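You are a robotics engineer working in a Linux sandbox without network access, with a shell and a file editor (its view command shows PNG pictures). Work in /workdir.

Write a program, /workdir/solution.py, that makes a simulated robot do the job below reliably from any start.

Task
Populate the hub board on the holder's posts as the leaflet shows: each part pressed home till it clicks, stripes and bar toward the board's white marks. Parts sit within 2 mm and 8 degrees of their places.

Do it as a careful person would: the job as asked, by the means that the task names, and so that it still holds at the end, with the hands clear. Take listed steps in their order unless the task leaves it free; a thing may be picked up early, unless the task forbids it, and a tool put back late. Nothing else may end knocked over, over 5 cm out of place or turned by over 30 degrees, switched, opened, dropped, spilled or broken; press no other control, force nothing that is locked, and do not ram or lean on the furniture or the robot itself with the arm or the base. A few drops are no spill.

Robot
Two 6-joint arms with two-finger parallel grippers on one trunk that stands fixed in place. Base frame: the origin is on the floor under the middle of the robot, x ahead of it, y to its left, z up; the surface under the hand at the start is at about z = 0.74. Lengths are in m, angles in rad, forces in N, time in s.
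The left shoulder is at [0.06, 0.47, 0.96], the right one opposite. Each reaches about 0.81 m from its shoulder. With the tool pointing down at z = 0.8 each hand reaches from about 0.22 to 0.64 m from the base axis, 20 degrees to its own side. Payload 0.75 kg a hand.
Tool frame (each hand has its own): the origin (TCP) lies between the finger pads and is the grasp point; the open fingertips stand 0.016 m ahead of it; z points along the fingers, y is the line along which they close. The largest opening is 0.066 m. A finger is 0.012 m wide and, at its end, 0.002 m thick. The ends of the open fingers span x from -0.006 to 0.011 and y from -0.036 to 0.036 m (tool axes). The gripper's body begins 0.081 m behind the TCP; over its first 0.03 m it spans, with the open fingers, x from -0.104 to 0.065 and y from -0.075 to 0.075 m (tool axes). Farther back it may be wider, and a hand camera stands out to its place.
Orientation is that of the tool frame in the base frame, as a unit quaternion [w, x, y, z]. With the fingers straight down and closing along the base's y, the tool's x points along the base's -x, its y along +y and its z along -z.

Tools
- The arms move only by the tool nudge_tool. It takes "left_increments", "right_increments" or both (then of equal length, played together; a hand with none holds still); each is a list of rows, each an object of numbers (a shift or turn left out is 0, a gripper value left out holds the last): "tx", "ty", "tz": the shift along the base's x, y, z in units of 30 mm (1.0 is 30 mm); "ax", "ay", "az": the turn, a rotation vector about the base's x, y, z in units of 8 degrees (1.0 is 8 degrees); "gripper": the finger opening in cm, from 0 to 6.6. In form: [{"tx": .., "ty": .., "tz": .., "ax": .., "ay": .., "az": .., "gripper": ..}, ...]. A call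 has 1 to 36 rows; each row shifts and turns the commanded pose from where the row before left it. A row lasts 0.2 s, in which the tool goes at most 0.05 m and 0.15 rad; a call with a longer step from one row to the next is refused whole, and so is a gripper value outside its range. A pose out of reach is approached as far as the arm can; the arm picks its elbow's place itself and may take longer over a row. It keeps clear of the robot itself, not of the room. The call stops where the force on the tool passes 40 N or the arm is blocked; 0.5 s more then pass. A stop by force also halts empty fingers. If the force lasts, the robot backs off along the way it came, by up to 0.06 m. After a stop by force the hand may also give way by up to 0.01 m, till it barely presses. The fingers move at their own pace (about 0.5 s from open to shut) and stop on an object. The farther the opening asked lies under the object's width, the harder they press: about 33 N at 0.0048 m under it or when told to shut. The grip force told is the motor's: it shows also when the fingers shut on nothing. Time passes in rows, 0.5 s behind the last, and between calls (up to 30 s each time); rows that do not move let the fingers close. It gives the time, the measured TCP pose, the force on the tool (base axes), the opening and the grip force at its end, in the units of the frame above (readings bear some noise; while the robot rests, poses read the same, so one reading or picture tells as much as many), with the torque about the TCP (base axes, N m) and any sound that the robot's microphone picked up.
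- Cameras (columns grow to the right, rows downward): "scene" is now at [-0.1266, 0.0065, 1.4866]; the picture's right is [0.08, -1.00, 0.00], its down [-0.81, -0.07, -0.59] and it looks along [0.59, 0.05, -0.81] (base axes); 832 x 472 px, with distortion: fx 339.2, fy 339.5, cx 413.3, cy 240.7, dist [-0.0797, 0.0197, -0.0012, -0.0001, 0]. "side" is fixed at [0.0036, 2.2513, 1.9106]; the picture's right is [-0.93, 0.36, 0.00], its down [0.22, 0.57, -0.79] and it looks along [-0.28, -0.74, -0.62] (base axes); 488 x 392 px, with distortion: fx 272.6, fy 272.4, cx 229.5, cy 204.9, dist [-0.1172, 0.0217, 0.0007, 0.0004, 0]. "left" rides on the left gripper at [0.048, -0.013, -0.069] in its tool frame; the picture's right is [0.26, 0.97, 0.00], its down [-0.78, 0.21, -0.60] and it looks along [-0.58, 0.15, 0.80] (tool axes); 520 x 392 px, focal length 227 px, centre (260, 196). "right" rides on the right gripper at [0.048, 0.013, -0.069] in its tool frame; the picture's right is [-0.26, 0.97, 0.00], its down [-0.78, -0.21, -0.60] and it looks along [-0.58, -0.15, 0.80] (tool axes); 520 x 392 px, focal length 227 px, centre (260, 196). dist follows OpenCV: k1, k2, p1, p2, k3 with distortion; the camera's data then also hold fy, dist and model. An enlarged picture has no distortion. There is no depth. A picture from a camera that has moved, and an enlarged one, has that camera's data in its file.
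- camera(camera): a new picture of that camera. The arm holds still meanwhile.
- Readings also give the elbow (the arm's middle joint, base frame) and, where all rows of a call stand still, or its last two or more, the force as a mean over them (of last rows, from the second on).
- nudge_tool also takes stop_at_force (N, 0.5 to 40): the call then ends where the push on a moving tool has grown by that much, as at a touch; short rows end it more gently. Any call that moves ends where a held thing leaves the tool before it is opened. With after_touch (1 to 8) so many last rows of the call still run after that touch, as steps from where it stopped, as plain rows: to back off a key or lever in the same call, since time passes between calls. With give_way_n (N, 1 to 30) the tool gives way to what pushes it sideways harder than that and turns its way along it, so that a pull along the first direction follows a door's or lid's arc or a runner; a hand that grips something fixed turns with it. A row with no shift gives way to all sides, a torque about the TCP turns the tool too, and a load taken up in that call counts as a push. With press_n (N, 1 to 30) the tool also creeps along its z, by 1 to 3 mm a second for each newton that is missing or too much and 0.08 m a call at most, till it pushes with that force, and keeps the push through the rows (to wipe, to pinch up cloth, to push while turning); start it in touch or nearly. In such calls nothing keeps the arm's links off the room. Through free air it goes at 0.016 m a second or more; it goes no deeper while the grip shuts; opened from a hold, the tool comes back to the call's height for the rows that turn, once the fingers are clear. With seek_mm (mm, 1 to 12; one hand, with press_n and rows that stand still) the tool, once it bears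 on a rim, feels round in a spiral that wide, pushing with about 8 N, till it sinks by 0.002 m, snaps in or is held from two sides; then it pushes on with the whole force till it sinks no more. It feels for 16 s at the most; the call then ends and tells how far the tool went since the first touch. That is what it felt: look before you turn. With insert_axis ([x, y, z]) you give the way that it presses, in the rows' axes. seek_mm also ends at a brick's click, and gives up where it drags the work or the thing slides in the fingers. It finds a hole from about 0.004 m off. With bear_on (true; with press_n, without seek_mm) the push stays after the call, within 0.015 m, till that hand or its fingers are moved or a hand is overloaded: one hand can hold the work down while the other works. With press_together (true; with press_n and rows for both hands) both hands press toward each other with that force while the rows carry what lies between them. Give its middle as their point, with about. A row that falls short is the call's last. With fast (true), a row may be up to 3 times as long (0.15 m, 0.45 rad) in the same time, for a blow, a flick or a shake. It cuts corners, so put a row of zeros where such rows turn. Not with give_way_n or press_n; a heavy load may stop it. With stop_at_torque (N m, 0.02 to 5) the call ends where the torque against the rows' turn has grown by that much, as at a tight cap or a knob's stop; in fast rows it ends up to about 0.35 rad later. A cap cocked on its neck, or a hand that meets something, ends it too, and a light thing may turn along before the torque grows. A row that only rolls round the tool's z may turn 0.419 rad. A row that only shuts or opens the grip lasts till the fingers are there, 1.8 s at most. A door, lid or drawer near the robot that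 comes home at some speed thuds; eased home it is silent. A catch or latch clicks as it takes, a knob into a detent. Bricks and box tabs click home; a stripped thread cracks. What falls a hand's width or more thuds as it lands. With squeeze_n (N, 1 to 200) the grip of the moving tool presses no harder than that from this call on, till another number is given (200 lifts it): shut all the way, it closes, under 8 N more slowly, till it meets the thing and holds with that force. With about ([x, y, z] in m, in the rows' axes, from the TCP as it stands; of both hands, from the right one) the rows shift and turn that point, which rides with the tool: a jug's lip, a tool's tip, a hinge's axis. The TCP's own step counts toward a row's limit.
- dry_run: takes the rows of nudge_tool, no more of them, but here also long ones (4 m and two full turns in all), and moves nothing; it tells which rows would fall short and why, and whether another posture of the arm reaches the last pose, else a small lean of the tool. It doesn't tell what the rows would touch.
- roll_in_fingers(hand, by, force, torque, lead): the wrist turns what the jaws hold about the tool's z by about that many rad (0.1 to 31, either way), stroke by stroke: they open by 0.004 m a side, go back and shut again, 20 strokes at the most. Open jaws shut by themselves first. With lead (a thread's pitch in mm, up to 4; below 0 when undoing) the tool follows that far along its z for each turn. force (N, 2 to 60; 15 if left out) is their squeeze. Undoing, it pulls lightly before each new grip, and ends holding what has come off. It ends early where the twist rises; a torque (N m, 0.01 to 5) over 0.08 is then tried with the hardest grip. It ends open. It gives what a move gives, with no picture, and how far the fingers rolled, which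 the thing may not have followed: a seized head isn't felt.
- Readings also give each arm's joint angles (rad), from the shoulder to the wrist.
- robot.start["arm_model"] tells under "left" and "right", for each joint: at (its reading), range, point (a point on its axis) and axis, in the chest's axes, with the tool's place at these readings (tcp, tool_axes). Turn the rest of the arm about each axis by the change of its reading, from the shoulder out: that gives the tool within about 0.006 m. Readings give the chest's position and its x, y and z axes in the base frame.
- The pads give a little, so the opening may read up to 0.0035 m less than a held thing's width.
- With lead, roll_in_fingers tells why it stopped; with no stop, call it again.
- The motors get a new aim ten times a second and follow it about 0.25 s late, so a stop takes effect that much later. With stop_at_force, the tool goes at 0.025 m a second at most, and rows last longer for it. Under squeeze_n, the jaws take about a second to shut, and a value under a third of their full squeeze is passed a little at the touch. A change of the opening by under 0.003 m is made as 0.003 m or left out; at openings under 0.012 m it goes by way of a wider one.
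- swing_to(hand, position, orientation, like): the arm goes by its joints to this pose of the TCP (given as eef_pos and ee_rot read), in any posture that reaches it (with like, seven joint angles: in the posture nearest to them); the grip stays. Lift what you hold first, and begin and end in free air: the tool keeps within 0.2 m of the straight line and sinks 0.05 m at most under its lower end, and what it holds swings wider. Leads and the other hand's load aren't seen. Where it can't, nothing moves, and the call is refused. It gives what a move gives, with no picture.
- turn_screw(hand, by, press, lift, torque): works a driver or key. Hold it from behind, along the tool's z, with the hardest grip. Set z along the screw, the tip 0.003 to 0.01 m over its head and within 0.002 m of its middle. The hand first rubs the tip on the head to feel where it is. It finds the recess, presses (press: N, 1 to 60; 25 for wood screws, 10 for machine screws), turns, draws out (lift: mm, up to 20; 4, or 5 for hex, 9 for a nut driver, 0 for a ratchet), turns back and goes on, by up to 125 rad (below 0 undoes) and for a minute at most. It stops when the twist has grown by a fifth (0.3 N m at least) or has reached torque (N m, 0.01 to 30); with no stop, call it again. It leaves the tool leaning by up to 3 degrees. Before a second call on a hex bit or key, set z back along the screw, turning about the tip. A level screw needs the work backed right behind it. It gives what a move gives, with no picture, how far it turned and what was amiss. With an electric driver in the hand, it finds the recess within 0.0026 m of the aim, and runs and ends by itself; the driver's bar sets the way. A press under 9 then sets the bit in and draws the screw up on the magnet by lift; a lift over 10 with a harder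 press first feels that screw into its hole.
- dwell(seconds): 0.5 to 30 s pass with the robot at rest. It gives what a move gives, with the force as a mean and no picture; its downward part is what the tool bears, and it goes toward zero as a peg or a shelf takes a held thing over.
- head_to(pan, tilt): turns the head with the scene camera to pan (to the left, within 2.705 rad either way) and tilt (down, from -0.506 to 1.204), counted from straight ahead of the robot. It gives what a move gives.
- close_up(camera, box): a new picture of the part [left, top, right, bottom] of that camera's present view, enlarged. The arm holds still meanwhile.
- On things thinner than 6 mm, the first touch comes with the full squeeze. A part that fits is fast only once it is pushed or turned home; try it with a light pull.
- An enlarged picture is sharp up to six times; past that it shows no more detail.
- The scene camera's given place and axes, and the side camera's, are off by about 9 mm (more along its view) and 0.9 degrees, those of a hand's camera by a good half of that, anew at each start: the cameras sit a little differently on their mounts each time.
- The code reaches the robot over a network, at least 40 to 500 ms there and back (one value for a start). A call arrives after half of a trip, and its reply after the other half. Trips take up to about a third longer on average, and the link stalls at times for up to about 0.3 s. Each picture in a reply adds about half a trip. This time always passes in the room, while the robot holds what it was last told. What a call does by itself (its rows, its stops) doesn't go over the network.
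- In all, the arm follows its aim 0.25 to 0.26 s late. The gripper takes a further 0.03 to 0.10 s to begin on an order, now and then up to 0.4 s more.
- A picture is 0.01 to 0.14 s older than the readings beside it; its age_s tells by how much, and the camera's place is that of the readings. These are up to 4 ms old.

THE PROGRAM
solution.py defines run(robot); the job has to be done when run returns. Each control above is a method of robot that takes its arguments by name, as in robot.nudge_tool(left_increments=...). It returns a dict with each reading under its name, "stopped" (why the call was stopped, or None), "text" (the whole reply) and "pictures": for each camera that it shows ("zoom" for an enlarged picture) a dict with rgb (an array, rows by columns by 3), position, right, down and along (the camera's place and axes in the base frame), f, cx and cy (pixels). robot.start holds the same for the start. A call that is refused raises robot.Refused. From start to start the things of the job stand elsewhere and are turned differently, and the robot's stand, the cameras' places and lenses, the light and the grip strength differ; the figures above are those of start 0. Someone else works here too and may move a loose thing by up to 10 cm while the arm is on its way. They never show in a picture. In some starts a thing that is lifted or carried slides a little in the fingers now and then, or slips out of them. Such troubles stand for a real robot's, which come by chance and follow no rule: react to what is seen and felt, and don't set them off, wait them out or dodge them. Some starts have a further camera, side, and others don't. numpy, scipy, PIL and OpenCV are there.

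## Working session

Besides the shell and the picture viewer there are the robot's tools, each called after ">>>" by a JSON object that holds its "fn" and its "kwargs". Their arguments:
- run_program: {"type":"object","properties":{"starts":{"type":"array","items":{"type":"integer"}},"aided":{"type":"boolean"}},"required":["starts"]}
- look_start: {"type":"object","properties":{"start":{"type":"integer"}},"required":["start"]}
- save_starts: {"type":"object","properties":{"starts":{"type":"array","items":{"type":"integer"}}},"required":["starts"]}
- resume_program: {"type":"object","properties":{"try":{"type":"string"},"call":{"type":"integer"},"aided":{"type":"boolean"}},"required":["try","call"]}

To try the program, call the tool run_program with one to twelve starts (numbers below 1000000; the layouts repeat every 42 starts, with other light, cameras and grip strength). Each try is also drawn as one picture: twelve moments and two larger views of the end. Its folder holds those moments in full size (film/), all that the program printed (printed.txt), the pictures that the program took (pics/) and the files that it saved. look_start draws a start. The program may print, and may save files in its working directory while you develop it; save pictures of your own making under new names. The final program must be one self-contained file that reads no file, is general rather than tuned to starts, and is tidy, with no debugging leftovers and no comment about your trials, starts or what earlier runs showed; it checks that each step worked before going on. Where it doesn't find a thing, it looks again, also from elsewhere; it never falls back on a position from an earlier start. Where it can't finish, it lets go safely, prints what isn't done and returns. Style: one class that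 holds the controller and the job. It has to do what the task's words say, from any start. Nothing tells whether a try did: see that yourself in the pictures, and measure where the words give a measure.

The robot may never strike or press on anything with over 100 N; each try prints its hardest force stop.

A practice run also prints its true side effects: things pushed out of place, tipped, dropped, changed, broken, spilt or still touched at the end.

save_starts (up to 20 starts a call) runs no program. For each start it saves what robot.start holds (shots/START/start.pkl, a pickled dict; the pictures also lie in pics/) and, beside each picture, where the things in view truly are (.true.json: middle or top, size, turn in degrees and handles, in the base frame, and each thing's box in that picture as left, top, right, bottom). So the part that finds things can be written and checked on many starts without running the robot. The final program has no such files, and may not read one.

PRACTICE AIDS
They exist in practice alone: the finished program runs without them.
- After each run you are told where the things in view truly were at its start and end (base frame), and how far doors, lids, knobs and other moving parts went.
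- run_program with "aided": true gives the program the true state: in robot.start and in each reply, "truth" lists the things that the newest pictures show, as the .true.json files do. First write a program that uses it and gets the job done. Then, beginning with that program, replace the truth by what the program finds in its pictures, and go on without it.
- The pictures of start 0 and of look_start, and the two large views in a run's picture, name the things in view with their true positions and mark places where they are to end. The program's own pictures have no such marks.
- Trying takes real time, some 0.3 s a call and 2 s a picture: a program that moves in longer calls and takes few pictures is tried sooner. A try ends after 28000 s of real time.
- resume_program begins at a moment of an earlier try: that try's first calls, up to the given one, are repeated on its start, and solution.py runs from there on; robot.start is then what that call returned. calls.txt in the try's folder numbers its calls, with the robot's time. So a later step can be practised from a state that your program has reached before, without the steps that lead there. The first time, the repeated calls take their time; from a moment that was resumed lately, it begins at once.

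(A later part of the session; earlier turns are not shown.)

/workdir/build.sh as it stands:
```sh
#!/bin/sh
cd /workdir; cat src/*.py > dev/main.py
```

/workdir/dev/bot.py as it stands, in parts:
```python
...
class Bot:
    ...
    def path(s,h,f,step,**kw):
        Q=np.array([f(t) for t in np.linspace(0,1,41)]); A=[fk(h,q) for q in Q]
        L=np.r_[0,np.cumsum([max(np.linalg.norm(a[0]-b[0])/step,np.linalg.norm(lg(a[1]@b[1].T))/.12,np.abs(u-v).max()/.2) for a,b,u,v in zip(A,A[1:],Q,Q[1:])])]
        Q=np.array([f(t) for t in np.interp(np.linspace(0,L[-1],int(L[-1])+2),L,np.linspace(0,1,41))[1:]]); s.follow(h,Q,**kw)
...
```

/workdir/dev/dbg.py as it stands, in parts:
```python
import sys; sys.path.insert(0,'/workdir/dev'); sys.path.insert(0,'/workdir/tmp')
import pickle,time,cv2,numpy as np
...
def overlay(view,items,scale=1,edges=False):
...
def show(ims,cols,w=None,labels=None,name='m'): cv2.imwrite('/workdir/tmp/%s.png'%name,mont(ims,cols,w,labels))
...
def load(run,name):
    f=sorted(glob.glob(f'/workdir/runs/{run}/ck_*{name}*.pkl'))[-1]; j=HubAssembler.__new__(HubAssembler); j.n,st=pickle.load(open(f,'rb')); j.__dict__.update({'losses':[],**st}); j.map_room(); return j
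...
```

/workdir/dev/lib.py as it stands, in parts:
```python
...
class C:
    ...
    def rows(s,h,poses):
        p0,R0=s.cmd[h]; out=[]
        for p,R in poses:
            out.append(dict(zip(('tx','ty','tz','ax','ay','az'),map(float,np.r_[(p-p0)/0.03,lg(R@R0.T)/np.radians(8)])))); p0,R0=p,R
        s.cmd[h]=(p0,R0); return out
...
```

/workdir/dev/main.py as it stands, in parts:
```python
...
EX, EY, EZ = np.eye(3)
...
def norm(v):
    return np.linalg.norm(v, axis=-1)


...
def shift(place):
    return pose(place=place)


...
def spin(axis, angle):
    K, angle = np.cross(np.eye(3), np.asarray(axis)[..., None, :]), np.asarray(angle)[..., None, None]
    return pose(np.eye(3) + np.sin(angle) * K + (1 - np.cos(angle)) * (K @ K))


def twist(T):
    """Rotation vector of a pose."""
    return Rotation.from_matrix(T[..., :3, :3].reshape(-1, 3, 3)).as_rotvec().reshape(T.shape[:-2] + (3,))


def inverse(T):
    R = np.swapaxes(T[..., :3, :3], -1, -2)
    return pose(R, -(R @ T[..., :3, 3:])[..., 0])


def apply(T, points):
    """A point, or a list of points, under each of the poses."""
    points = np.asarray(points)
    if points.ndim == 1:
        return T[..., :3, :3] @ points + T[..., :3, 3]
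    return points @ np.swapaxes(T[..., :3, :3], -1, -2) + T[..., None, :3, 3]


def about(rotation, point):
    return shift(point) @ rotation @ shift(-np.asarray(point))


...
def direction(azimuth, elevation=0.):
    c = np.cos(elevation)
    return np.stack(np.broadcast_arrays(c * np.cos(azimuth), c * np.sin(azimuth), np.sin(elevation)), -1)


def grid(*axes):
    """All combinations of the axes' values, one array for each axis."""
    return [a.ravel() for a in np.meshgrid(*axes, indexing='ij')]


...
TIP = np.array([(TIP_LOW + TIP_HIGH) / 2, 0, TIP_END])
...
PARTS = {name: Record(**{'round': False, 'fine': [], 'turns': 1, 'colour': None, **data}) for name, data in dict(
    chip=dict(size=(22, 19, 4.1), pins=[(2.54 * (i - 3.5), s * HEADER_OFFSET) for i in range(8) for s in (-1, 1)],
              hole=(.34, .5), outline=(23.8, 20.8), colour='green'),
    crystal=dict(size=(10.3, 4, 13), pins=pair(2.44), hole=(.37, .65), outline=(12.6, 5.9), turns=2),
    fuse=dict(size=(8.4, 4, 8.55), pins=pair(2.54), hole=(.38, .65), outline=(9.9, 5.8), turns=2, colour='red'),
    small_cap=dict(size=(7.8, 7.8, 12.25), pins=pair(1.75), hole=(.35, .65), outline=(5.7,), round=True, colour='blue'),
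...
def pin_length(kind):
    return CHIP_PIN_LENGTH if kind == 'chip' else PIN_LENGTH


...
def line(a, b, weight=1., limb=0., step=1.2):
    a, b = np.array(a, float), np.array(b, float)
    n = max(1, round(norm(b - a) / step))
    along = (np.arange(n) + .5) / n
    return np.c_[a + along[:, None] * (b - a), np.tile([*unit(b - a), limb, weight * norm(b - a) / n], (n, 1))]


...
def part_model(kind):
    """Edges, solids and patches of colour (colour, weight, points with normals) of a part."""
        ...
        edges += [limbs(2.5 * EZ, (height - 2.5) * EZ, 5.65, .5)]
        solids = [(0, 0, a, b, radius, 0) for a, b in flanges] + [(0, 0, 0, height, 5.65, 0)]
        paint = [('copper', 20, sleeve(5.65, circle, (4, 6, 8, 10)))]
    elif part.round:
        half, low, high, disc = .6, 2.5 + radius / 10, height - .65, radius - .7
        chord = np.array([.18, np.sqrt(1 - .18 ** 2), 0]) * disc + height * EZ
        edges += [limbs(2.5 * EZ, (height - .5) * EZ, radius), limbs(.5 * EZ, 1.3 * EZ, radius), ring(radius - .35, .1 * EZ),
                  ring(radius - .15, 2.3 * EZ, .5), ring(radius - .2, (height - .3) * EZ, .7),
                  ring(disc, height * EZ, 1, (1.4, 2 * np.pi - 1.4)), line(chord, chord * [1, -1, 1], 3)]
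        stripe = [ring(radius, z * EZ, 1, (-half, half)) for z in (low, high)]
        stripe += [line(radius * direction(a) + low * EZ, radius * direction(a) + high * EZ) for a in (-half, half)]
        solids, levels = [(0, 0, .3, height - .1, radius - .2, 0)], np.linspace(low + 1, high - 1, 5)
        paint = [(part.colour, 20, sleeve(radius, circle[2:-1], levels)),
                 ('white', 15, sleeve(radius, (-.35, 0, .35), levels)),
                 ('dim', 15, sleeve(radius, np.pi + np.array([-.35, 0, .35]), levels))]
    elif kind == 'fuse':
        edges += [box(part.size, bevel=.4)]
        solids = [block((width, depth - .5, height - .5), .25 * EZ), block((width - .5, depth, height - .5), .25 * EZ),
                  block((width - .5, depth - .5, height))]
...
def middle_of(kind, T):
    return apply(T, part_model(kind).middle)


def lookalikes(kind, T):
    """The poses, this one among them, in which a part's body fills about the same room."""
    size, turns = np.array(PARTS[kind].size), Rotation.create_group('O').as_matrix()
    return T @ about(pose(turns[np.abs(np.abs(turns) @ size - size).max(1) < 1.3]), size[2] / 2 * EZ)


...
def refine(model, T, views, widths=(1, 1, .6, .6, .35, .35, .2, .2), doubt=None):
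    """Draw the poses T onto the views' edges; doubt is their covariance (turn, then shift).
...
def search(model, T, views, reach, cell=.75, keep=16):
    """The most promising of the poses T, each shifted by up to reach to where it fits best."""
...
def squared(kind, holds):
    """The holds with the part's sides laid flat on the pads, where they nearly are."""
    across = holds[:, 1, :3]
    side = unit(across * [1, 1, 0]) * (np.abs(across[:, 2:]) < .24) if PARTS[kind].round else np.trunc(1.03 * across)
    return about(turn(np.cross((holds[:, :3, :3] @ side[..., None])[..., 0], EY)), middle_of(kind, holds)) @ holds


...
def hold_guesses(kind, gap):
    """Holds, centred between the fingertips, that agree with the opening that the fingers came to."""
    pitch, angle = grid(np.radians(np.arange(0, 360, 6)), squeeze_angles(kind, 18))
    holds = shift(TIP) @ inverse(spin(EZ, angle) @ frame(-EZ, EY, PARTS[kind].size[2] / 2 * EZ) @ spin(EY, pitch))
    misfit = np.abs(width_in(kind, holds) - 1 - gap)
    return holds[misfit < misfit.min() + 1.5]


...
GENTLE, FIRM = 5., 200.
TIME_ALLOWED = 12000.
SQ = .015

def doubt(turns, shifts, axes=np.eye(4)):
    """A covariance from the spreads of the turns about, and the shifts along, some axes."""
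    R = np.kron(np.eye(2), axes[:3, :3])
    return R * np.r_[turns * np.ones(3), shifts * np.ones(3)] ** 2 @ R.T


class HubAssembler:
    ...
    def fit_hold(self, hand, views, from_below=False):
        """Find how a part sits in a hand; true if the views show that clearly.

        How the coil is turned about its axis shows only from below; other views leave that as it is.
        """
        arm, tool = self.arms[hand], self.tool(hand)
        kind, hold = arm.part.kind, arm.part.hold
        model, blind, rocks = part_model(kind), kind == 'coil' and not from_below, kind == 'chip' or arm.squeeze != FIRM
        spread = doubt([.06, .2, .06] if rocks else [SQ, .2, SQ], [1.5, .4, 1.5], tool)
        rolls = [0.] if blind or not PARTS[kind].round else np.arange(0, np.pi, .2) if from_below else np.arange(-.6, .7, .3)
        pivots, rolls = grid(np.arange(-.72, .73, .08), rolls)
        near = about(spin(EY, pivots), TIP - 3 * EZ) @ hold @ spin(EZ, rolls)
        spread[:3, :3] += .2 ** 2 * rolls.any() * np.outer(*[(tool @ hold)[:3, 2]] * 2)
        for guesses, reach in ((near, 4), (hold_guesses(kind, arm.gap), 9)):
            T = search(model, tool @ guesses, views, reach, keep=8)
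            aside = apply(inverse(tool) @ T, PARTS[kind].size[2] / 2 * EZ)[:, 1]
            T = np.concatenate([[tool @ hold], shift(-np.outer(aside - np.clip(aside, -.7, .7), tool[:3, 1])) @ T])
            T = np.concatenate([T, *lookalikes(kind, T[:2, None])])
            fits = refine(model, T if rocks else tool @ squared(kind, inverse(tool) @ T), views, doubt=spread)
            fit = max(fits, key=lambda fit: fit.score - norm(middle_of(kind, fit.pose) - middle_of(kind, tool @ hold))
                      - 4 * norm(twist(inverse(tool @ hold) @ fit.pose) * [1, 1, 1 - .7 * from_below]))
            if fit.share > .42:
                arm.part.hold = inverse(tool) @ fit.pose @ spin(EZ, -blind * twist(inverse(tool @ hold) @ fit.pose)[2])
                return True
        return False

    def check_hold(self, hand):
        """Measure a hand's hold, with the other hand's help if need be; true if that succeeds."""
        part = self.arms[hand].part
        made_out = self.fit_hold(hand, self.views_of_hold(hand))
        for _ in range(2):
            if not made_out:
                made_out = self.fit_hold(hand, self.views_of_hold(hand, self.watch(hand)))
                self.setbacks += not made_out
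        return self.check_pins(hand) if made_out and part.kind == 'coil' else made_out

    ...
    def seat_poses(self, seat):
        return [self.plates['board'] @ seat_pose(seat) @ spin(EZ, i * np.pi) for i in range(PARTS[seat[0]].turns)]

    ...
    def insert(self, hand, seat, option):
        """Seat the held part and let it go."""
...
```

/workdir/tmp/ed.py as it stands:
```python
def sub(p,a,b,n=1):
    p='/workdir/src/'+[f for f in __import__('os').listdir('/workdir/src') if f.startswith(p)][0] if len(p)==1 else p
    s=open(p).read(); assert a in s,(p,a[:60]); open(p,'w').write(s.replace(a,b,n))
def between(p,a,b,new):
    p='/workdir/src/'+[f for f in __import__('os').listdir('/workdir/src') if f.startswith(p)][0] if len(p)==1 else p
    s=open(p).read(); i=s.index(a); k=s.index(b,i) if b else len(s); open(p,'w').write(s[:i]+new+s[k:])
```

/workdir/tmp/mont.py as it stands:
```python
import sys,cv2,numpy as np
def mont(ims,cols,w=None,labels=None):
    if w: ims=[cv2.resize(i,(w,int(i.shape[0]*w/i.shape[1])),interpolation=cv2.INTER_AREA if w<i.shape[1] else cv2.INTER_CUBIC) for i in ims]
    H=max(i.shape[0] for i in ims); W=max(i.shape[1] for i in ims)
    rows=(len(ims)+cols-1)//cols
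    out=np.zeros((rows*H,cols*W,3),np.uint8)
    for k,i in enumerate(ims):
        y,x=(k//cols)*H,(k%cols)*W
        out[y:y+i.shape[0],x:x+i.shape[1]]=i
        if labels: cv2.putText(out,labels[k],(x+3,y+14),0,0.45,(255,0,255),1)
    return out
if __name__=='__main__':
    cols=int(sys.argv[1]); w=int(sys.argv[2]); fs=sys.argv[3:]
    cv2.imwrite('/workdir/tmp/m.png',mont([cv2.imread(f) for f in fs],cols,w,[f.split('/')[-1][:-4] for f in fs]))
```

```bash
cd /workdir; cat > tmp/e3.py <<'E'
import sys; sys.path.insert(0,'/workdir/tmp')
from ed import *
between('g','''        arm, tool = self.arms[hand], self.tool(hand)
        kind, hold = arm.part.kind''','''    def check_hold(''','''        arm, tool = self.arms[hand], self.tool(hand)
        kind, hold = arm.part.kind, arm.part.hold
        model, blind, rocks = part_model(kind), kind == 'coil' and not from_below, kind == 'chip' or arm.squeeze != FIRM
        rolls = [0.] if blind or not PARTS[kind].round else np.arange(0, np.pi, .2) if from_below else np.arange(-.6, .7, .3)
        spread = doubt([.06, .2, .06] if rocks else [SQ, .2, SQ], [1.5, .4, 1.5], tool)
        spread[:3, :3] += .2 ** 2 * (len(rolls) > 1) * np.outer(*[(tool @ hold)[:3, 2]] * 2)

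        def varied(hold, pivots, rolls):
            pivots, rolls = grid(pivots, rolls)
            return about(spin(EY, pivots), TIP - 3 * EZ) @ hold @ spin(EZ, rolls)

        def best_fit(holds):
            fits = refine(model, tool @ (holds if rocks else squared(kind, holds)), views, doubt=spread)
            return max(fits, key=lambda fit: fit.score - norm(middle_of(kind, fit.pose) - middle_of(kind, tool @ hold))
                       - 4 * norm(twist(inverse(tool @ hold) @ fit.pose) * [1, 1, 1 - .7 * from_below]))

        for guesses, reach in ((varied(hold, np.arange(-.72, .73, .08), rolls), 4), (hold_guesses(kind, arm.gap), 9)):
            holds = inverse(tool) @ search(model, tool @ guesses, views, reach, keep=8)
            aside = apply(holds, PARTS[kind].size[2] / 2 * EZ)[:, 1]
            holds = np.concatenate([[hold], shift(-np.outer(aside - np.clip(aside, -.7, .7), EY)) @ holds])
            fit = best_fit(np.concatenate([holds, *lookalikes(kind, holds[:2, None])]))
            if POLISH:
                steps = np.arange(-3, 4) * POLISH
                fit = best_fit(varied(inverse(tool) @ fit.pose, *(([0.], steps) if len(rolls) > 1 else (steps, [0.]))))
            if fit.share > SHARE:
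                arm.part.hold = inverse(tool) @ fit.pose @ spin(EZ, -blind * twist(inverse(tool @ hold) @ fit.pose)[2])
                return True
        return False

''')
sub('e','SQ = .015','SQ, POLISH, SHARE = .015, .08, .42')
E
python3 tmp/e3.py; ./build.sh; cat > tmp/z8.py <<'E'
import sys,glob,pickle,re,copy; sys.path.insert(0,'/workdir/dev')
from dbg import *
import main
class Fake(HubAssembler):
    def __init__(s): pass
    def tool(s,h,q=None): return s.T
def run(c,**k):
    squeeze=k.pop('squeeze',FIRM)
    for a,b in k.items(): setattr(main,a,b)
    j=Fake(); j.T=c.T; j.arms={'h':Record(part=copy.deepcopy(c.part),gap=c.gap,squeeze=squeeze)}; j.plates={'board':c.board}
    ok=j.fit_hold('h',c.views); P=c.T@j.arms['h'].part.hold; O=min((inverse(H)@P for H in j.seat_poses(c.seat)),key=lambda D:norm(twist(D)))
    B=spin(EZ,np.radians(c.b['yaw'])); d=apply(inverse(c.board),middle_of(c.seat[0],P))-apply(inverse(B),1e3*(np.array(c.t['centre'])-c.b['centre']))-[0,0,3.6]
    return [ok,*d,(c.t['yaw']-c.b['yaw']-np.degrees(twist(O)[2])+45)%90-45,c.t['tilt']-np.degrees(np.arccos(O[2,2])),*apply(O,-pin_length(c.seat[0])*EZ)],P
if __name__=='__main__':
    V=eval(sys.argv[1])
    for kind in sys.argv[2:]:
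        F=sorted(glob.glob('tmp/seat/%s_*'%kind)); rows=[]; good=[]
        for f in F:
            c=pickle.load(open(f,'rb')); rows.append([run(c,**dict(v))[0] for v in V]); good.append(c.good and c.tips[2]<-2)
        a=np.array(rows); good=np.array(good); pickle.dump((F,a,good),open('tmp/z8_%s.pkl'%kind,'wb')); print(kind,len(a),good.sum())
        for i,v in enumerate(V):
            b=a[:,i]; ok=b[:,0]>0; r=b[ok]; r[:,3]-=np.median(r[:,3]); d=norm(r[:,1:4])
            print('  ok %.3f  pos med %.2f >1.5: %d | yaw q90 %.1f >4: %d >7: %d | tilt q90 %.1f >5: %d >10: %d | tips rms'%(ok.mean(),np.median(d),(d>1.5).sum(),np.quantile(abs(r[:,4]),.9),(abs(r[:,4])>4).sum(),(abs(r[:,4])>7).sum(),np.quantile(abs(r[:,5]),.9),(abs(r[:,5])>5).sum(),(abs(r[:,5])>10).sum()),np.sqrt((b[good,6:8]**2).mean(0)),v,flush=True)
E
V='[dict(squeeze=5,POLISH=0),dict(SQ=.015,POLISH=0),dict(SQ=.015,POLISH=.08)]'
(OMP_NUM_THREADS=1 python3 tmp/z8.py "$V" fuse crystal host jack > tmp/z5a.out 2>&1 &) ; time OMP_NUM_THREADS=1 python3 tmp/z8.py "$V" small_cap large_cap usb; cat tmp/z5a.out
```

```text
small_cap 205 70
  ok 0.990  pos med 0.69 >1.5: 2 | yaw q90 1.6 >4: 3 >7: 1 | tilt q90 1.5 >5: 4 >10: 0 | tips rms [0.34 0.3 ] {'squeeze': 5, 'POLISH': 0}
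  ok 1.000  pos med 0.66 >1.5: 0 | yaw q90 1.8 >4: 5 >7: 1 | tilt q90 1.3 >5: 0 >10: 0 | tips rms [0.33 0.3 ] {'SQ': 0.015, 'POLISH': 0}
  ok 0.995  pos med 0.65 >1.5: 0 | yaw q90 1.7 >4: 4 >7: 1 | tilt q90 1.3 >5: 0 >10: 0 | tips rms [0.34 0.3 ] {'SQ': 0.015, 'POLISH': 0.08}
large_cap 40 18
  ok 1.000  pos med 0.77 >1.5: 0 | yaw q90 0.9 >4: 0 >7: 0 | tilt q90 1.0 >5: 0 >10: 0 | tips rms [0.37 0.3 ] {'squeeze': 5, 'POLISH': 0}
  ok 1.000  pos med 0.77 >1.5: 0 | yaw q90 0.8 >4: 0 >7: 0 | tilt q90 1.0 >5: 0 >10: 0 | tips rms [0.37 0.29] {'SQ': 0.015, 'POLISH': 0}
  ok 1.000  pos med 0.77 >1.5: 0 | yaw q90 0.9 >4: 0 >7: 0 | tilt q90 0.9 >5: 0 >10: 0 | tips rms [0.37 0.29] {'SQ': 0.015, 'POLISH': 0.08}
usb 256 41
  ok 1.000  pos med 0.70 >1.5: 13 | yaw q90 1.8 >4: 0 >7: 0 | tilt q90 2.4 >5: 13 >10: 8 | tips rms [0.35 0.26] {'squeeze': 5, 'POLISH': 0}
  ok 1.000  pos med 0.71 >1.5: 16 | yaw q90 1.2 >4: 2 >7: 0 | tilt q90 2.0 >5: 11 >10: 8 | tips rms [0.34 0.21] {'SQ': 0.015, 'POLISH': 0}
  ok 1.000  pos med 0.70 >1.5: 17 | yaw q90 1.2 >4: 1 >7: 0 | tilt q90 1.9 >5: 12 >10: 8 | tips rms [0.47 0.21] {'SQ': 0.015, 'POLISH': 0.08}
fuse 210 65
  ok 0.990  pos med 0.73 >1.5: 16 | yaw q90 3.4 >4: 11 >7: 2 | tilt q90 7.3 >5: 34 >10: 13 | tips rms [1.11 0.31] {'squeeze': 5, 'POLISH': 0}
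  ok 0.986  pos med 0.72 >1.5: 11 | yaw q90 1.5 >4: 0 >7: 0 | tilt q90 5.3 >5: 22 >10: 7 | tips rms [0.43 0.26] {'SQ': 0.015, 'POLISH': 0}
  ok 0.986  pos med 0.72 >1.5: 13 | yaw q90 1.4 >4: 0 >7: 0 | tilt q90 4.8 >5: 20 >10: 9 | tips rms [0.45 0.27] {'SQ': 0.015, 'POLISH': 0.08}
crystal 43 20
  ok 1.000  pos med 0.65 >1.5: 0 | yaw q90 3.7 >4: 2 >7: 0 | tilt q90 1.5 >5: 0 >10: 0 | tips rms [0.4 0.3] {'squeeze': 5, 'POLISH': 0}
  ok 1.000  pos med 0.68 >1.5: 0 | yaw q90 1.4 >4: 0 >7: 0 | tilt q90 1.3 >5: 0 >10: 0 | tips rms [0.37 0.25] {'SQ': 0.015, 'POLISH': 0}
  ok 1.000  pos med 0.70 >1.5: 0 | yaw q90 1.4 >4: 0 >7: 0 | tilt q90 1.6 >5: 0 >10: 0 | tips rms [0.39 0.24] {'SQ': 0.015, 'POLISH': 0.08}
host 99 12
  ok 1.000  pos med 0.62 >1.5: 3 | yaw q90 1.2 >4: 0 >7: 0 | tilt q90 2.9 >5: 4 >10: 0 | tips rms [0.64 0.44] {'squeeze': 5, 'POLISH': 0}
  ok 1.000  pos med 0.61 >1.5: 2 | yaw q90 1.1 >4: 0 >7: 0 | tilt q90 1.1 >5: 0 >10: 0 | tips rms [0.43 0.42] {'SQ': 0.015, 'POLISH': 0}
  ok 1.000  pos med 0.61 >1.5: 2 | yaw q90 1.1 >4: 0 >7: 0 | tilt q90 1.0 >5: 2 >10: 0 | tips rms [0.45 0.43] {'SQ': 0.015, 'POLISH': 0.08}
jack 67 14
  ok 1.000  pos med 0.53 >1.5: 0 | yaw q90 1.0 >4: 0 >7: 0 | tilt q90 0.7 >5: 0 >10: 0 | tips rms [0.45 0.27] {'squeeze': 5, 'POLISH': 0}
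  ok 1.000  pos med 0.53 >1.5: 0 | yaw q90 0.9 >4: 0 >7: 0 | tilt q90 0.6 >5: 0 >10: 0 | tips rms [0.31 0.26] {'SQ': 0.015, 'POLISH': 0}
  ok 1.000  pos med 0.53 >1.5: 0 | yaw q90 0.9 >4: 0 >7: 0 | tilt q90 0.6 >5: 0 >10: 0 | tips rms [0.32 0.26] {'SQ': 0.015, 'POLISH': 0.08}
real	6m14.879s
user	6m6.780s
sys	0m1.208s
```

```bash
cd /workdir; cat > tmp/z9.py <<'E'
import sys; sys.path.insert(0,'/workdir/tmp')
from z8 import *
kind,col,cond=sys.argv[1],int(sys.argv[2]),sys.argv[3]; v=eval(sys.argv[4])
F,a,good=pickle.load(open('tmp/z8_%s.pkl'%kind,'rb')); ims=[]; lab=[]
for f,r in zip(F,a):
    b=r[col]; yaw,tilt=abs(b[4]),abs(b[5])
    if b[0] and eval(cond):
        c=pickle.load(open(f,'rb')); res,P=run(c,**v); print(f[9:-4],np.round(res,1),'true tilt',c.t['tilt'],'live tips',c.tips)
        if len(ims)<24:
            for w in c.views:
                for im in(w.image[...,::-1],overlay(w,[(part_model(kind),P)])): ims.append(cv2.resize(im[96:256,96:256],None,fx=2,fy=2,interpolation=cv2.INTER_CUBIC))
show(ims,4)
E
python3 tmp/z9.py small_cap 1 'yaw>4' 'dict(POLISH=0)'
```

```text
small_cap_041_start7_1291 [ 1.  -0.  -0.1 -0.4 11.5  0.2 -1.   1.   5.9] true tilt 1 live tips [-1.03  1.07  5.87]
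small_cap_042_start51_1506 [ 1.   0.5 -0.1 -0.7 -4.   0.1  0.7 -1.1 -0.4] true tilt 1 live tips [ 0.67 -1.04 -0.42]
small_cap_042_start51_1550 [ 1.   0.   0.4 -0.7 -4.1  0.6  0.4 -2.6 -0.4] true tilt 1 live tips [ 0.44 -2.62 -0.41]
small_cap_042_start51_1561 [ 1.  -0.2  0.2 -1.  -4.1 -0.6 -0.1  0.3 -2.7] true tilt 1 live tips [-0.15  0.3  -2.73]
small_cap_042_start66_1006 [ 1.   0.4 -0.3 -1.  -6.1 -0.4  0.3 -0.  -2.7] true tilt 2 live tips [ 0.26 -0.3  -2.7 ]
```

View /workdir/tmp/m.png

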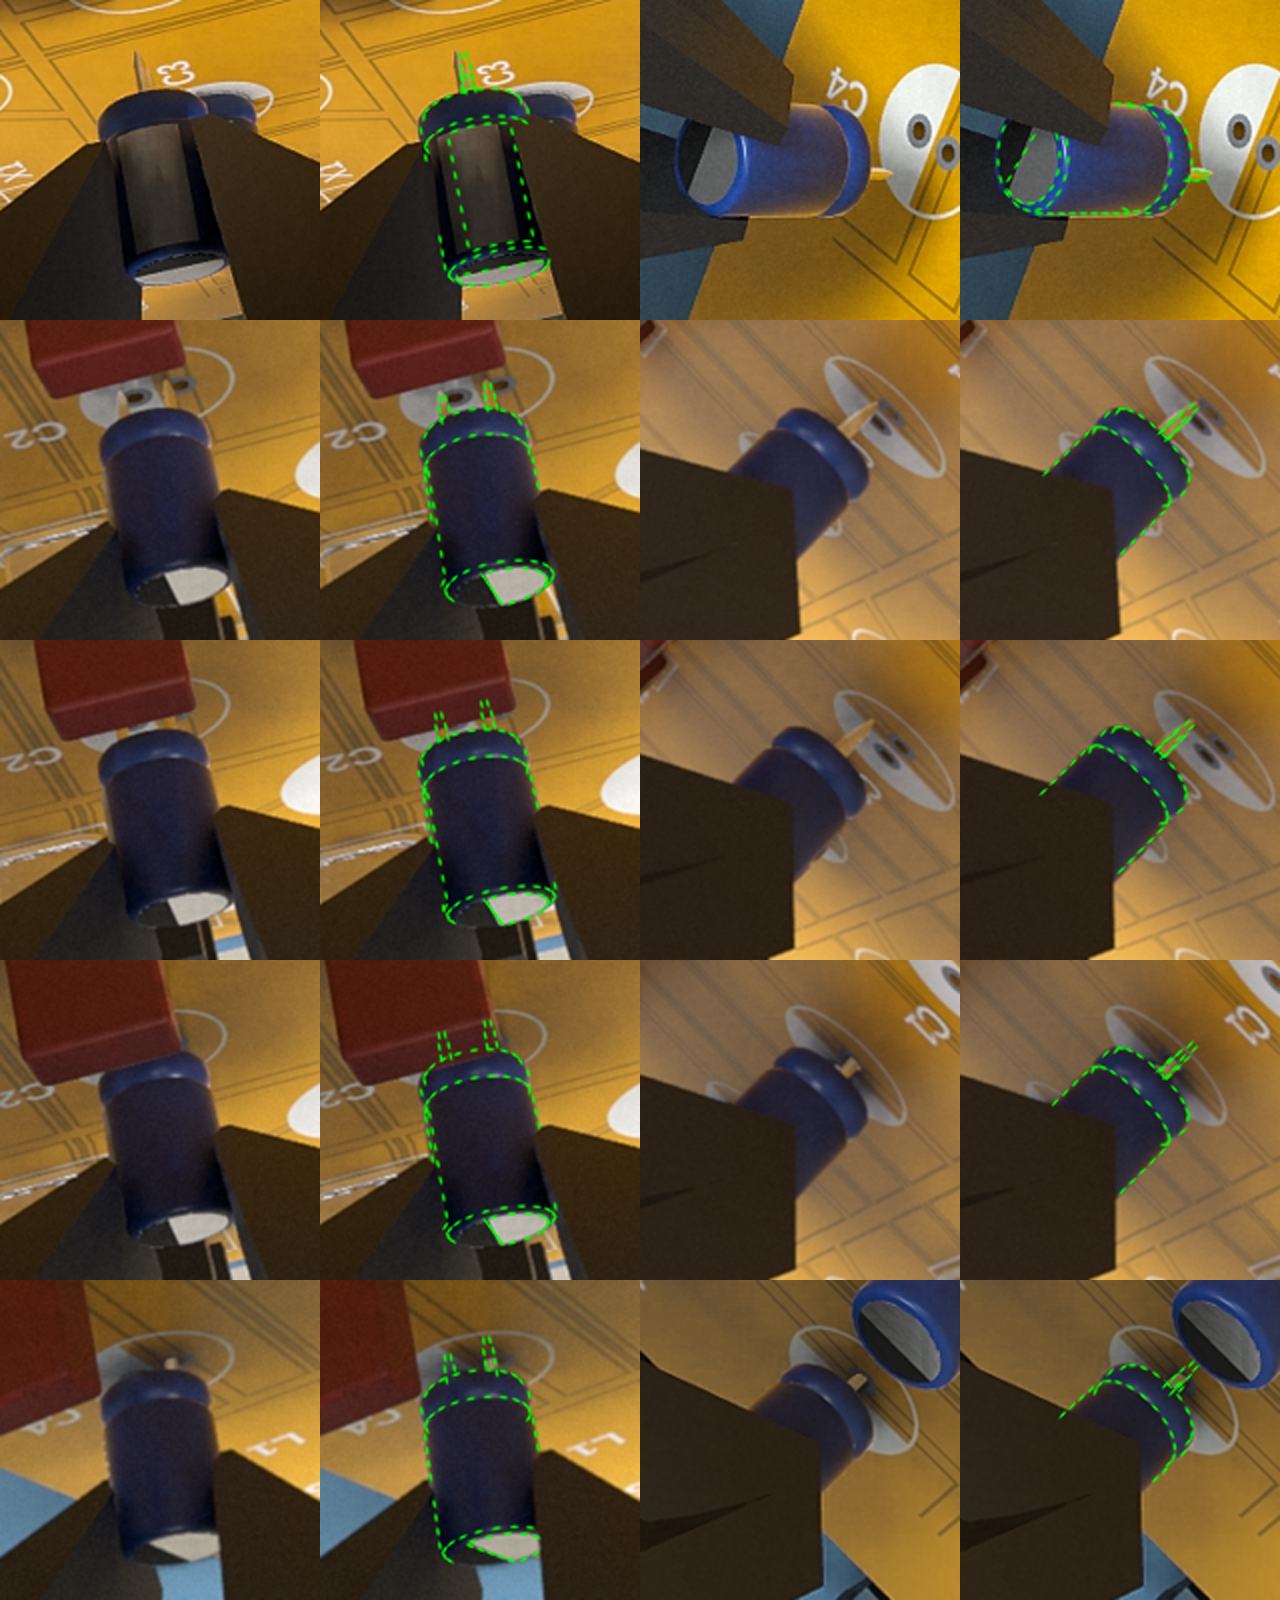

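```bash
cd /workdir; cat > tmp/e4.py <<'E'
import sys; sys.path.insert(0,'/workdir/tmp')
from ed import *
sub('b','line(chord, chord * [1, -1, 1], 3)]','line(chord, chord * [1, -1, 1], CW)]')
sub('b','radius * direction(a) + high * EZ) for a in (-half, half)]','radius * direction(a) + high * EZ, SW) for a in (-half, half)]')
sub('b','KEYED =','CW, SW = 3, 1\nKEYED =')
sub('/workdir/tmp/z8.py',"    j=Fake()","    main.part_model.cache_clear()\n    j=Fake()")
E
python3 tmp/e4.py; ./build.sh
V='[dict(POLISH=0,CW=6,SW=1),dict(POLISH=0,CW=6,SW=.5),dict(POLISH=0.08,CW=6,SW=.5)]'
(OMP_NUM_THREADS=1 python3 tmp/z9.py fuse 1 'tilt>7' 'dict(POLISH=0)'  > tmp/z5a.out 2>&1 &) ; time OMP_NUM_THREADS=1 python3 tmp/z8.py "$V" small_cap large_cap; cat tmp/z5a.out
```

```text
small_cap 205 70
  ok 1.000  pos med 0.67 >1.5: 1 | yaw q90 1.5 >4: 3 >7: 2 | tilt q90 1.3 >5: 1 >10: 1 | tips rms [0.32 0.29] {'POLISH': 0, 'CW': 6, 'SW': 1}
  ok 1.000  pos med 0.67 >1.5: 1 | yaw q90 1.2 >4: 4 >7: 1 | tilt q90 1.3 >5: 1 >10: 1 | tips rms [0.33 0.29] {'POLISH': 0, 'CW': 6, 'SW': 0.5}
  ok 1.000  pos med 0.67 >1.5: 1 | yaw q90 1.2 >4: 4 >7: 1 | tilt q90 1.3 >5: 1 >10: 1 | tips rms [0.34 0.29] {'POLISH': 0.08, 'CW': 6, 'SW': 0.5}
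large_cap 40 18
  ok 1.000  pos med 0.77 >1.5: 0 | yaw q90 0.7 >4: 0 >7: 0 | tilt q90 0.9 >5: 0 >10: 0 | tips rms [0.35 0.29] {'POLISH': 0, 'CW': 6, 'SW': 1}
  ok 1.000  pos med 0.77 >1.5: 0 | yaw q90 0.8 >4: 0 >7: 0 | tilt q90 1.0 >5: 0 >10: 0 | tips rms [0.35 0.28] {'POLISH': 0, 'CW': 6, 'SW': 0.5}
  ok 1.000  pos med 0.77 >1.5: 0 | yaw q90 0.9 >4: 0 >7: 0 | tilt q90 1.0 >5: 0 >10: 0 | tips rms [0.34 0.28] {'POLISH': 0.08, 'CW': 6, 'SW': 0.5}
fuse_041_start33_0431 [  1.   -1.6  -0.2  -1.6   0.4 -10.    4.6  -0.2  -0.1] true tilt 8 live tips [ 6.42 -0.27  0.28]
fuse_041_start33_0512 [  1.   -1.4  -0.1  -1.    0.3 -10.4   2.9   0.3   7.3] true tilt 3 live tips [1.08 0.51 7.41]
fuse_041_start33_0564 [ 1.   0.2 -0.2 -0.3 -0.6  7.1  4.  -0.1 -0.9] true tilt 22 live tips [ 4.12  0.69 -0.95]
fuse_042_start45_0372 [  1.    1.3   0.3  -1.5  -0.4 -14.2   5.    0.4   2.9] true tilt 1 live tips [0.86 0.18 3.35]
fuse_042_start49_0587 [ 1.   1.1  0.4  0.1  0.3 -9.1 -2.3  0.4  2.4] true tilt 2 live tips [0.32 1.26 1.56]
fuse_042_start51_1069 [ 1.  -0.5 -0.2 -1.6 -1.6 -9.9 -3.2 -2.6 -0.2] true tilt 4 live tips [-0.62 -2.28 -0.06]
fuse_042_start51_1158 [  1.    0.8  -0.6  -1.   -2.6 -12.3  -4.9  -1.6   7.3] true tilt 2 live tips [ 5.68 -1.33 13.6 ]
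fuse_042_start66_0665 [  1.    1.2   0.4  -2.   -0.7 -17.6   3.2  -0.7   3.5] true tilt 1 live tips [ 0.26 -0.4   3.95]
fuse_042_start76_0443 [ 1.   1.1  0.  -1.8  1.1 12.5 -0.9  1.1  4.3] true tilt 13 live tips [-0.83  0.94  4.31]
fuse_042_start76_0455 [ 1.   1.7 -0.5 -1.5 -0.6 10.8  0.7  0.6 -0.4] true tilt 12 live tips [ 1.    0.59 -0.54]
fuse_044_start84_0611 [  1.    1.    0.8  -1.5  -1.1 -14.3   4.1  -1.    4.9] true tilt 1 live tips [ 4.13 -0.98  4.9 ]
fuse_044_start84_0629 [ 1.  -0.8 -0.8 -0.6 -1.1 -8.6 -5.2 -0.5  3.2] true tilt 17 live tips [-3.12 -0.51  2.92]
fuse_044_start84_0637 [ 1.  -1.2 -0.3 -1.3 -1.1 -8.5 -1.8  0.  -3.1] true tilt 0 live tips [ 0.12 -0.08 -2.78]
real	3m25.927s
user	3m21.756s
sys	0m1.514s
```

View /workdir/tmp/m.png

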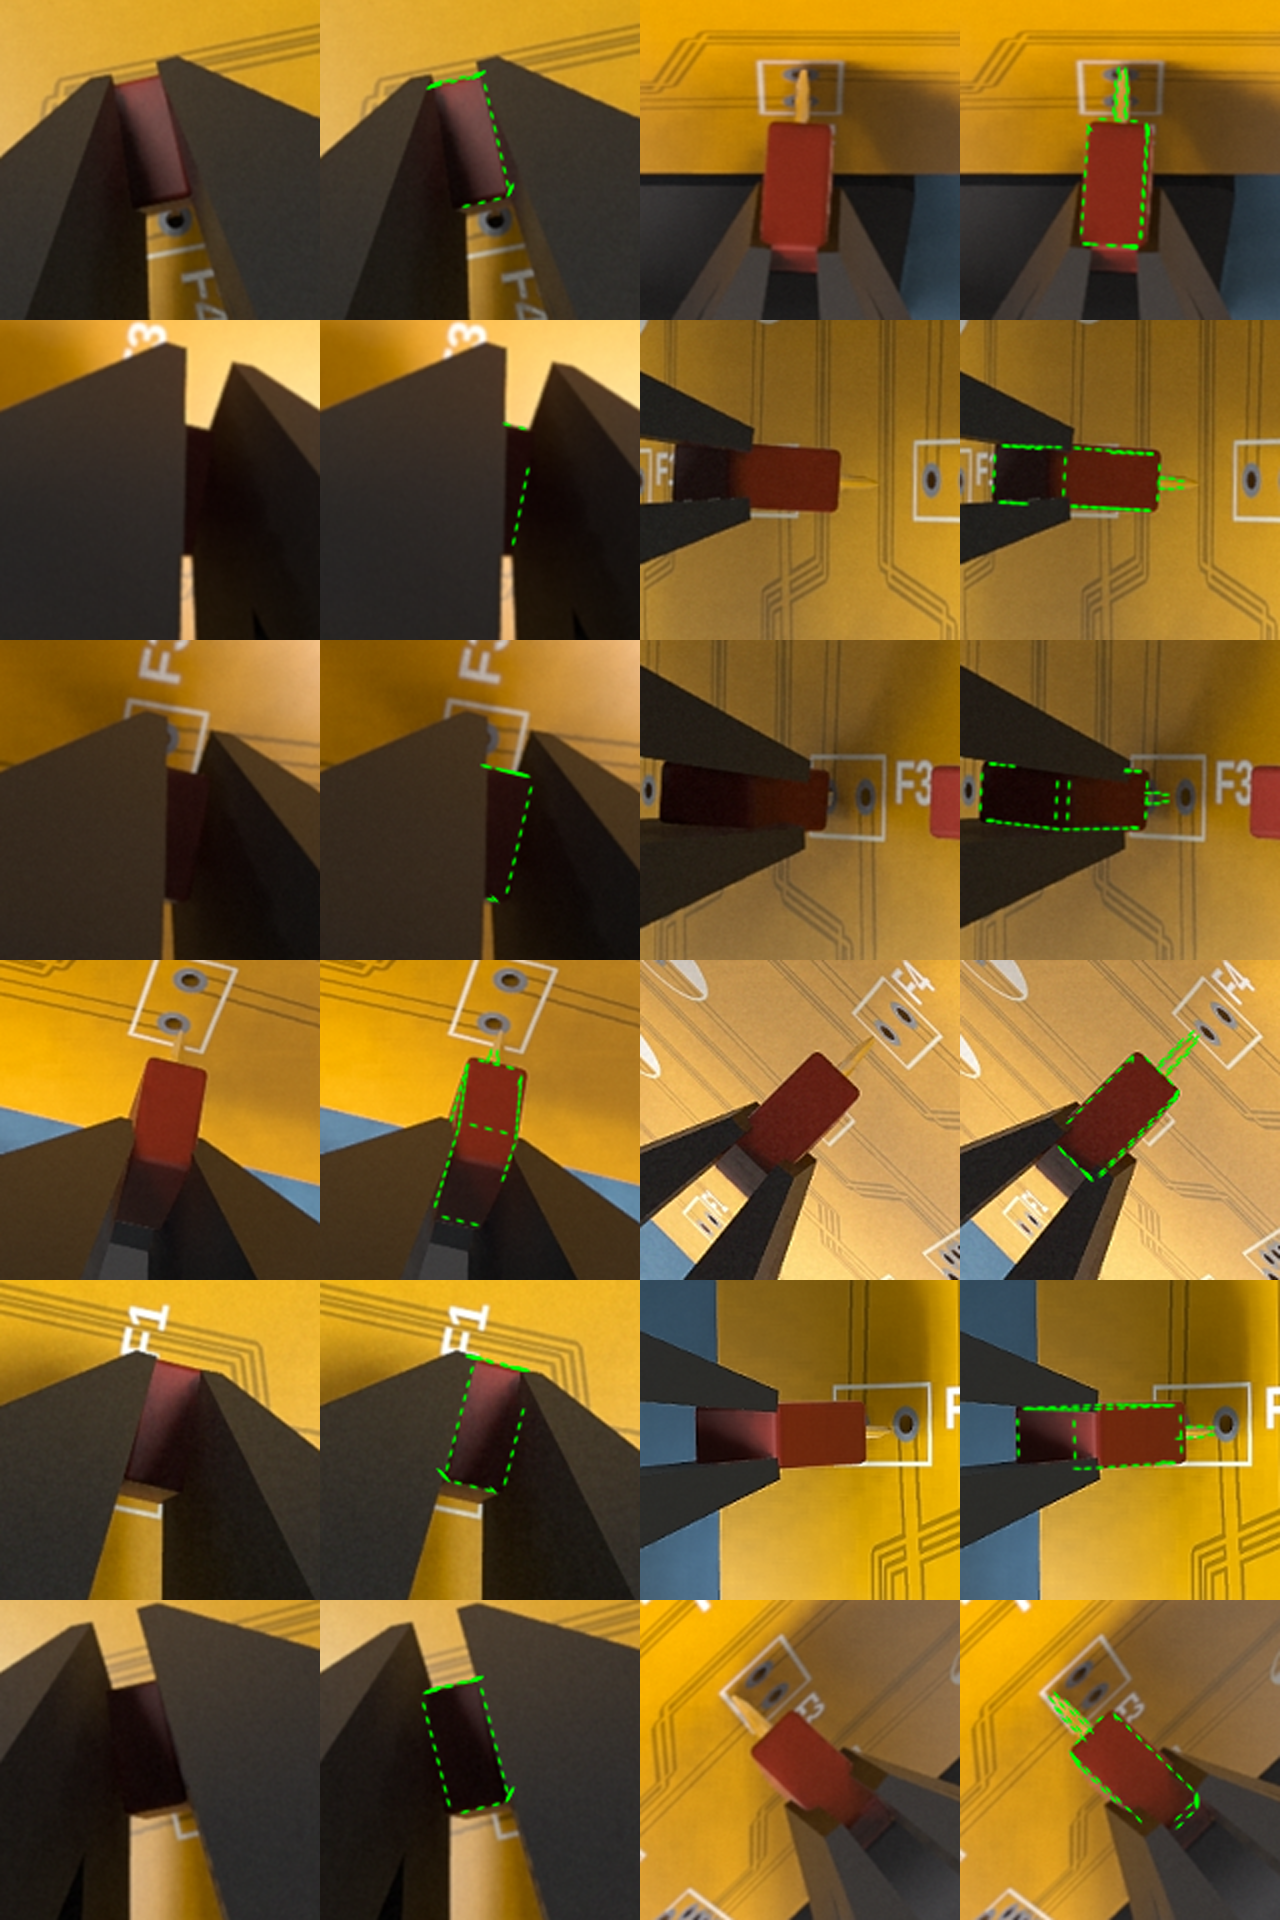

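```bash
cd /workdir; cat > tmp/z10.py <<'E'
import sys; sys.path.insert(0,'/workdir/tmp')
from z8 import *
for kind in sys.argv[1:]:
    F,a,good=pickle.load(open('tmp/z8_%s.pkl'%kind,'rb')); s=[]
    for f in F:
        c=pickle.load(open(f,'rb')); s.append(abs(c.views[1].camera[:3,2]@c.T[:3,1]))
    s=np.array(s); b=a[:,1]; b[:,3]-=np.median(b[:,3]); print(kind)
    for lo,hi in((0,.15),(.15,.3),(.3,.45),(.45,.6),(.6,.8),(.8,1)):
        k=(s>=lo)&(s<hi)
        if k.any(): print('  ',lo,k.sum(),'ok %.2f tilt rms %.1f  pos rms %.2f yaw rms %.1f'%(b[k,0].mean(),np.sqrt((np.minimum(abs(b[k,5]),15)**2).mean()),np.sqrt((np.minimum(norm(b[k,1:4]),3)**2).mean()),np.sqrt((b[k,4]**2).mean())))
E
python3 tmp/z10.py fuse crystal usb host small_cap; python3 tmp/z9.py usb 1 'tilt>7' 'dict(POLISH=0)'
```

```text
fuse
   0 157 ok 0.99 tilt rms 4.0  pos rms 0.89 yaw rms 1.2
   0.15 14 ok 1.00 tilt rms 0.8  pos rms 0.63 yaw rms 0.6
   0.45 4 ok 1.00 tilt rms 1.9  pos rms 0.68 yaw rms 0.9
   0.6 5 ok 1.00 tilt rms 2.3  pos rms 1.66 yaw rms 2.0
   0.8 30 ok 0.93 tilt rms 2.0  pos rms 0.87 yaw rms 0.7
crystal
   0 36 ok 1.00 tilt rms 0.8  pos rms 0.70 yaw rms 1.0
   0.15 3 ok 1.00 tilt rms 0.9  pos rms 0.95 yaw rms 0.7
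   0.45 1 ok 1.00 tilt rms 0.2  pos rms 0.30 yaw rms 0.9
   0.6 1 ok 1.00 tilt rms 0.1  pos rms 0.55 yaw rms 0.3
   0.8 2 ok 1.00 tilt rms 0.7  pos rms 0.73 yaw rms 0.4
usb
   0 104 ok 1.00 tilt rms 3.8  pos rms 1.07 yaw rms 1.2
   0.15 58 ok 1.00 tilt rms 2.7  pos rms 0.90 yaw rms 0.4
   0.3 1 ok 1.00 tilt rms 1.0  pos rms 0.95 yaw rms 0.2
   0.45 9 ok 1.00 tilt rms 0.6  pos rms 0.83 yaw rms 0.3
   0.6 44 ok 1.00 tilt rms 0.6  pos rms 0.74 yaw rms 0.4
   0.8 40 ok 1.00 tilt rms 2.6  pos rms 1.10 yaw rms 0.6
host
   0 22 ok 1.00 tilt rms 0.5  pos rms 0.72 yaw rms 0.6
   0.15 3 ok 1.00 tilt rms 0.2  pos rms 0.62 yaw rms 0.6
   0.3 7 ok 1.00 tilt rms 0.6  pos rms 0.80 yaw rms 0.4
   0.6 11 ok 1.00 tilt rms 0.3  pos rms 0.71 yaw rms 0.6
   0.8 56 ok 1.00 tilt rms 1.4  pos rms 0.78 yaw rms 0.7
small_cap
   0 20 ok 1.00 tilt rms 0.8  pos rms 0.56 yaw rms 0.3
   0.15 58 ok 1.00 tilt rms 0.7  pos rms 0.73 yaw rms 0.9
   0.3 19 ok 1.00 tilt rms 0.8  pos rms 0.66 yaw rms 1.4
   0.45 15 ok 1.00 tilt rms 1.1  pos rms 0.79 yaw rms 0.6
   0.6 30 ok 1.00 tilt rms 2.8  pos rms 0.98 yaw rms 6.3
   0.8 63 ok 1.00 tilt rms 0.8  pos rms 0.69 yaw rms 1.2
usb_041_start0_1903 [ 1.   2.5 -0.  -3.3 -0.5 18.5 -2.8  2.7  7.9] true tilt 19 live tips [-2.84  2.63  7.9 ]
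usb_041_start0_2045 [ 1.   1.8 -0.1 -2.3 -0.7 -8.1  3.2 -0.4  4.1] true tilt 2 live tips [ 0.92 -0.42  3.87]
usb_041_start0_2070 [ 1.   2.3  0.3 -1.5 -0.2 -9.5  2.1 -0.   6.9] true tilt 3 live tips [ 2.1  -0.13  6.96]
usb_041_start33_1625 [  1.   -0.2   0.4  -4.3   1.4 176.   -2.4  -1.7   2.9] true tilt 177 live tips [-2.41 -1.64  2.93]
usb_041_start33_1631 [  1.   -0.2  -0.3  -5.1   1.2 176.4  -0.1  -0.3  -4. ] true tilt 177 live tips [-0.08 -0.15 -3.88]
usb_041_start33_1643 [  1.    0.3   0.4  -4.6   2.3 175.8  -2.7   3.6   2.6] true tilt 177 live tips [-2.69  3.54  2.67]
usb_041_start33_1648 [  1.    0.2   0.2  -4.6   1.9 177.5  -1.8  -0.7  -4.4] true tilt 178 live tips [-1.79 -0.77 -4.34]
usb_041_start33_1652 [  1.    0.1  -0.2  -4.8   2.2 177.5  -0.9  -1.1   1.3] true tilt 178 live tips [-0.94 -1.16  1.42]
usb_041_start33_1659 [  1.   -0.3   0.2  -4.6   1.3 177.5  -0.2  -0.8  -4.4] true tilt 178 live tips [-0.17 -0.79 -4.37]
usb_042_start45_1440 [  1.   -2.5  -0.4   1.4  -2.  -82.5 -12.2   0.2   8.4] true tilt 4 live tips [ 0.65  0.11 -2.01]
```

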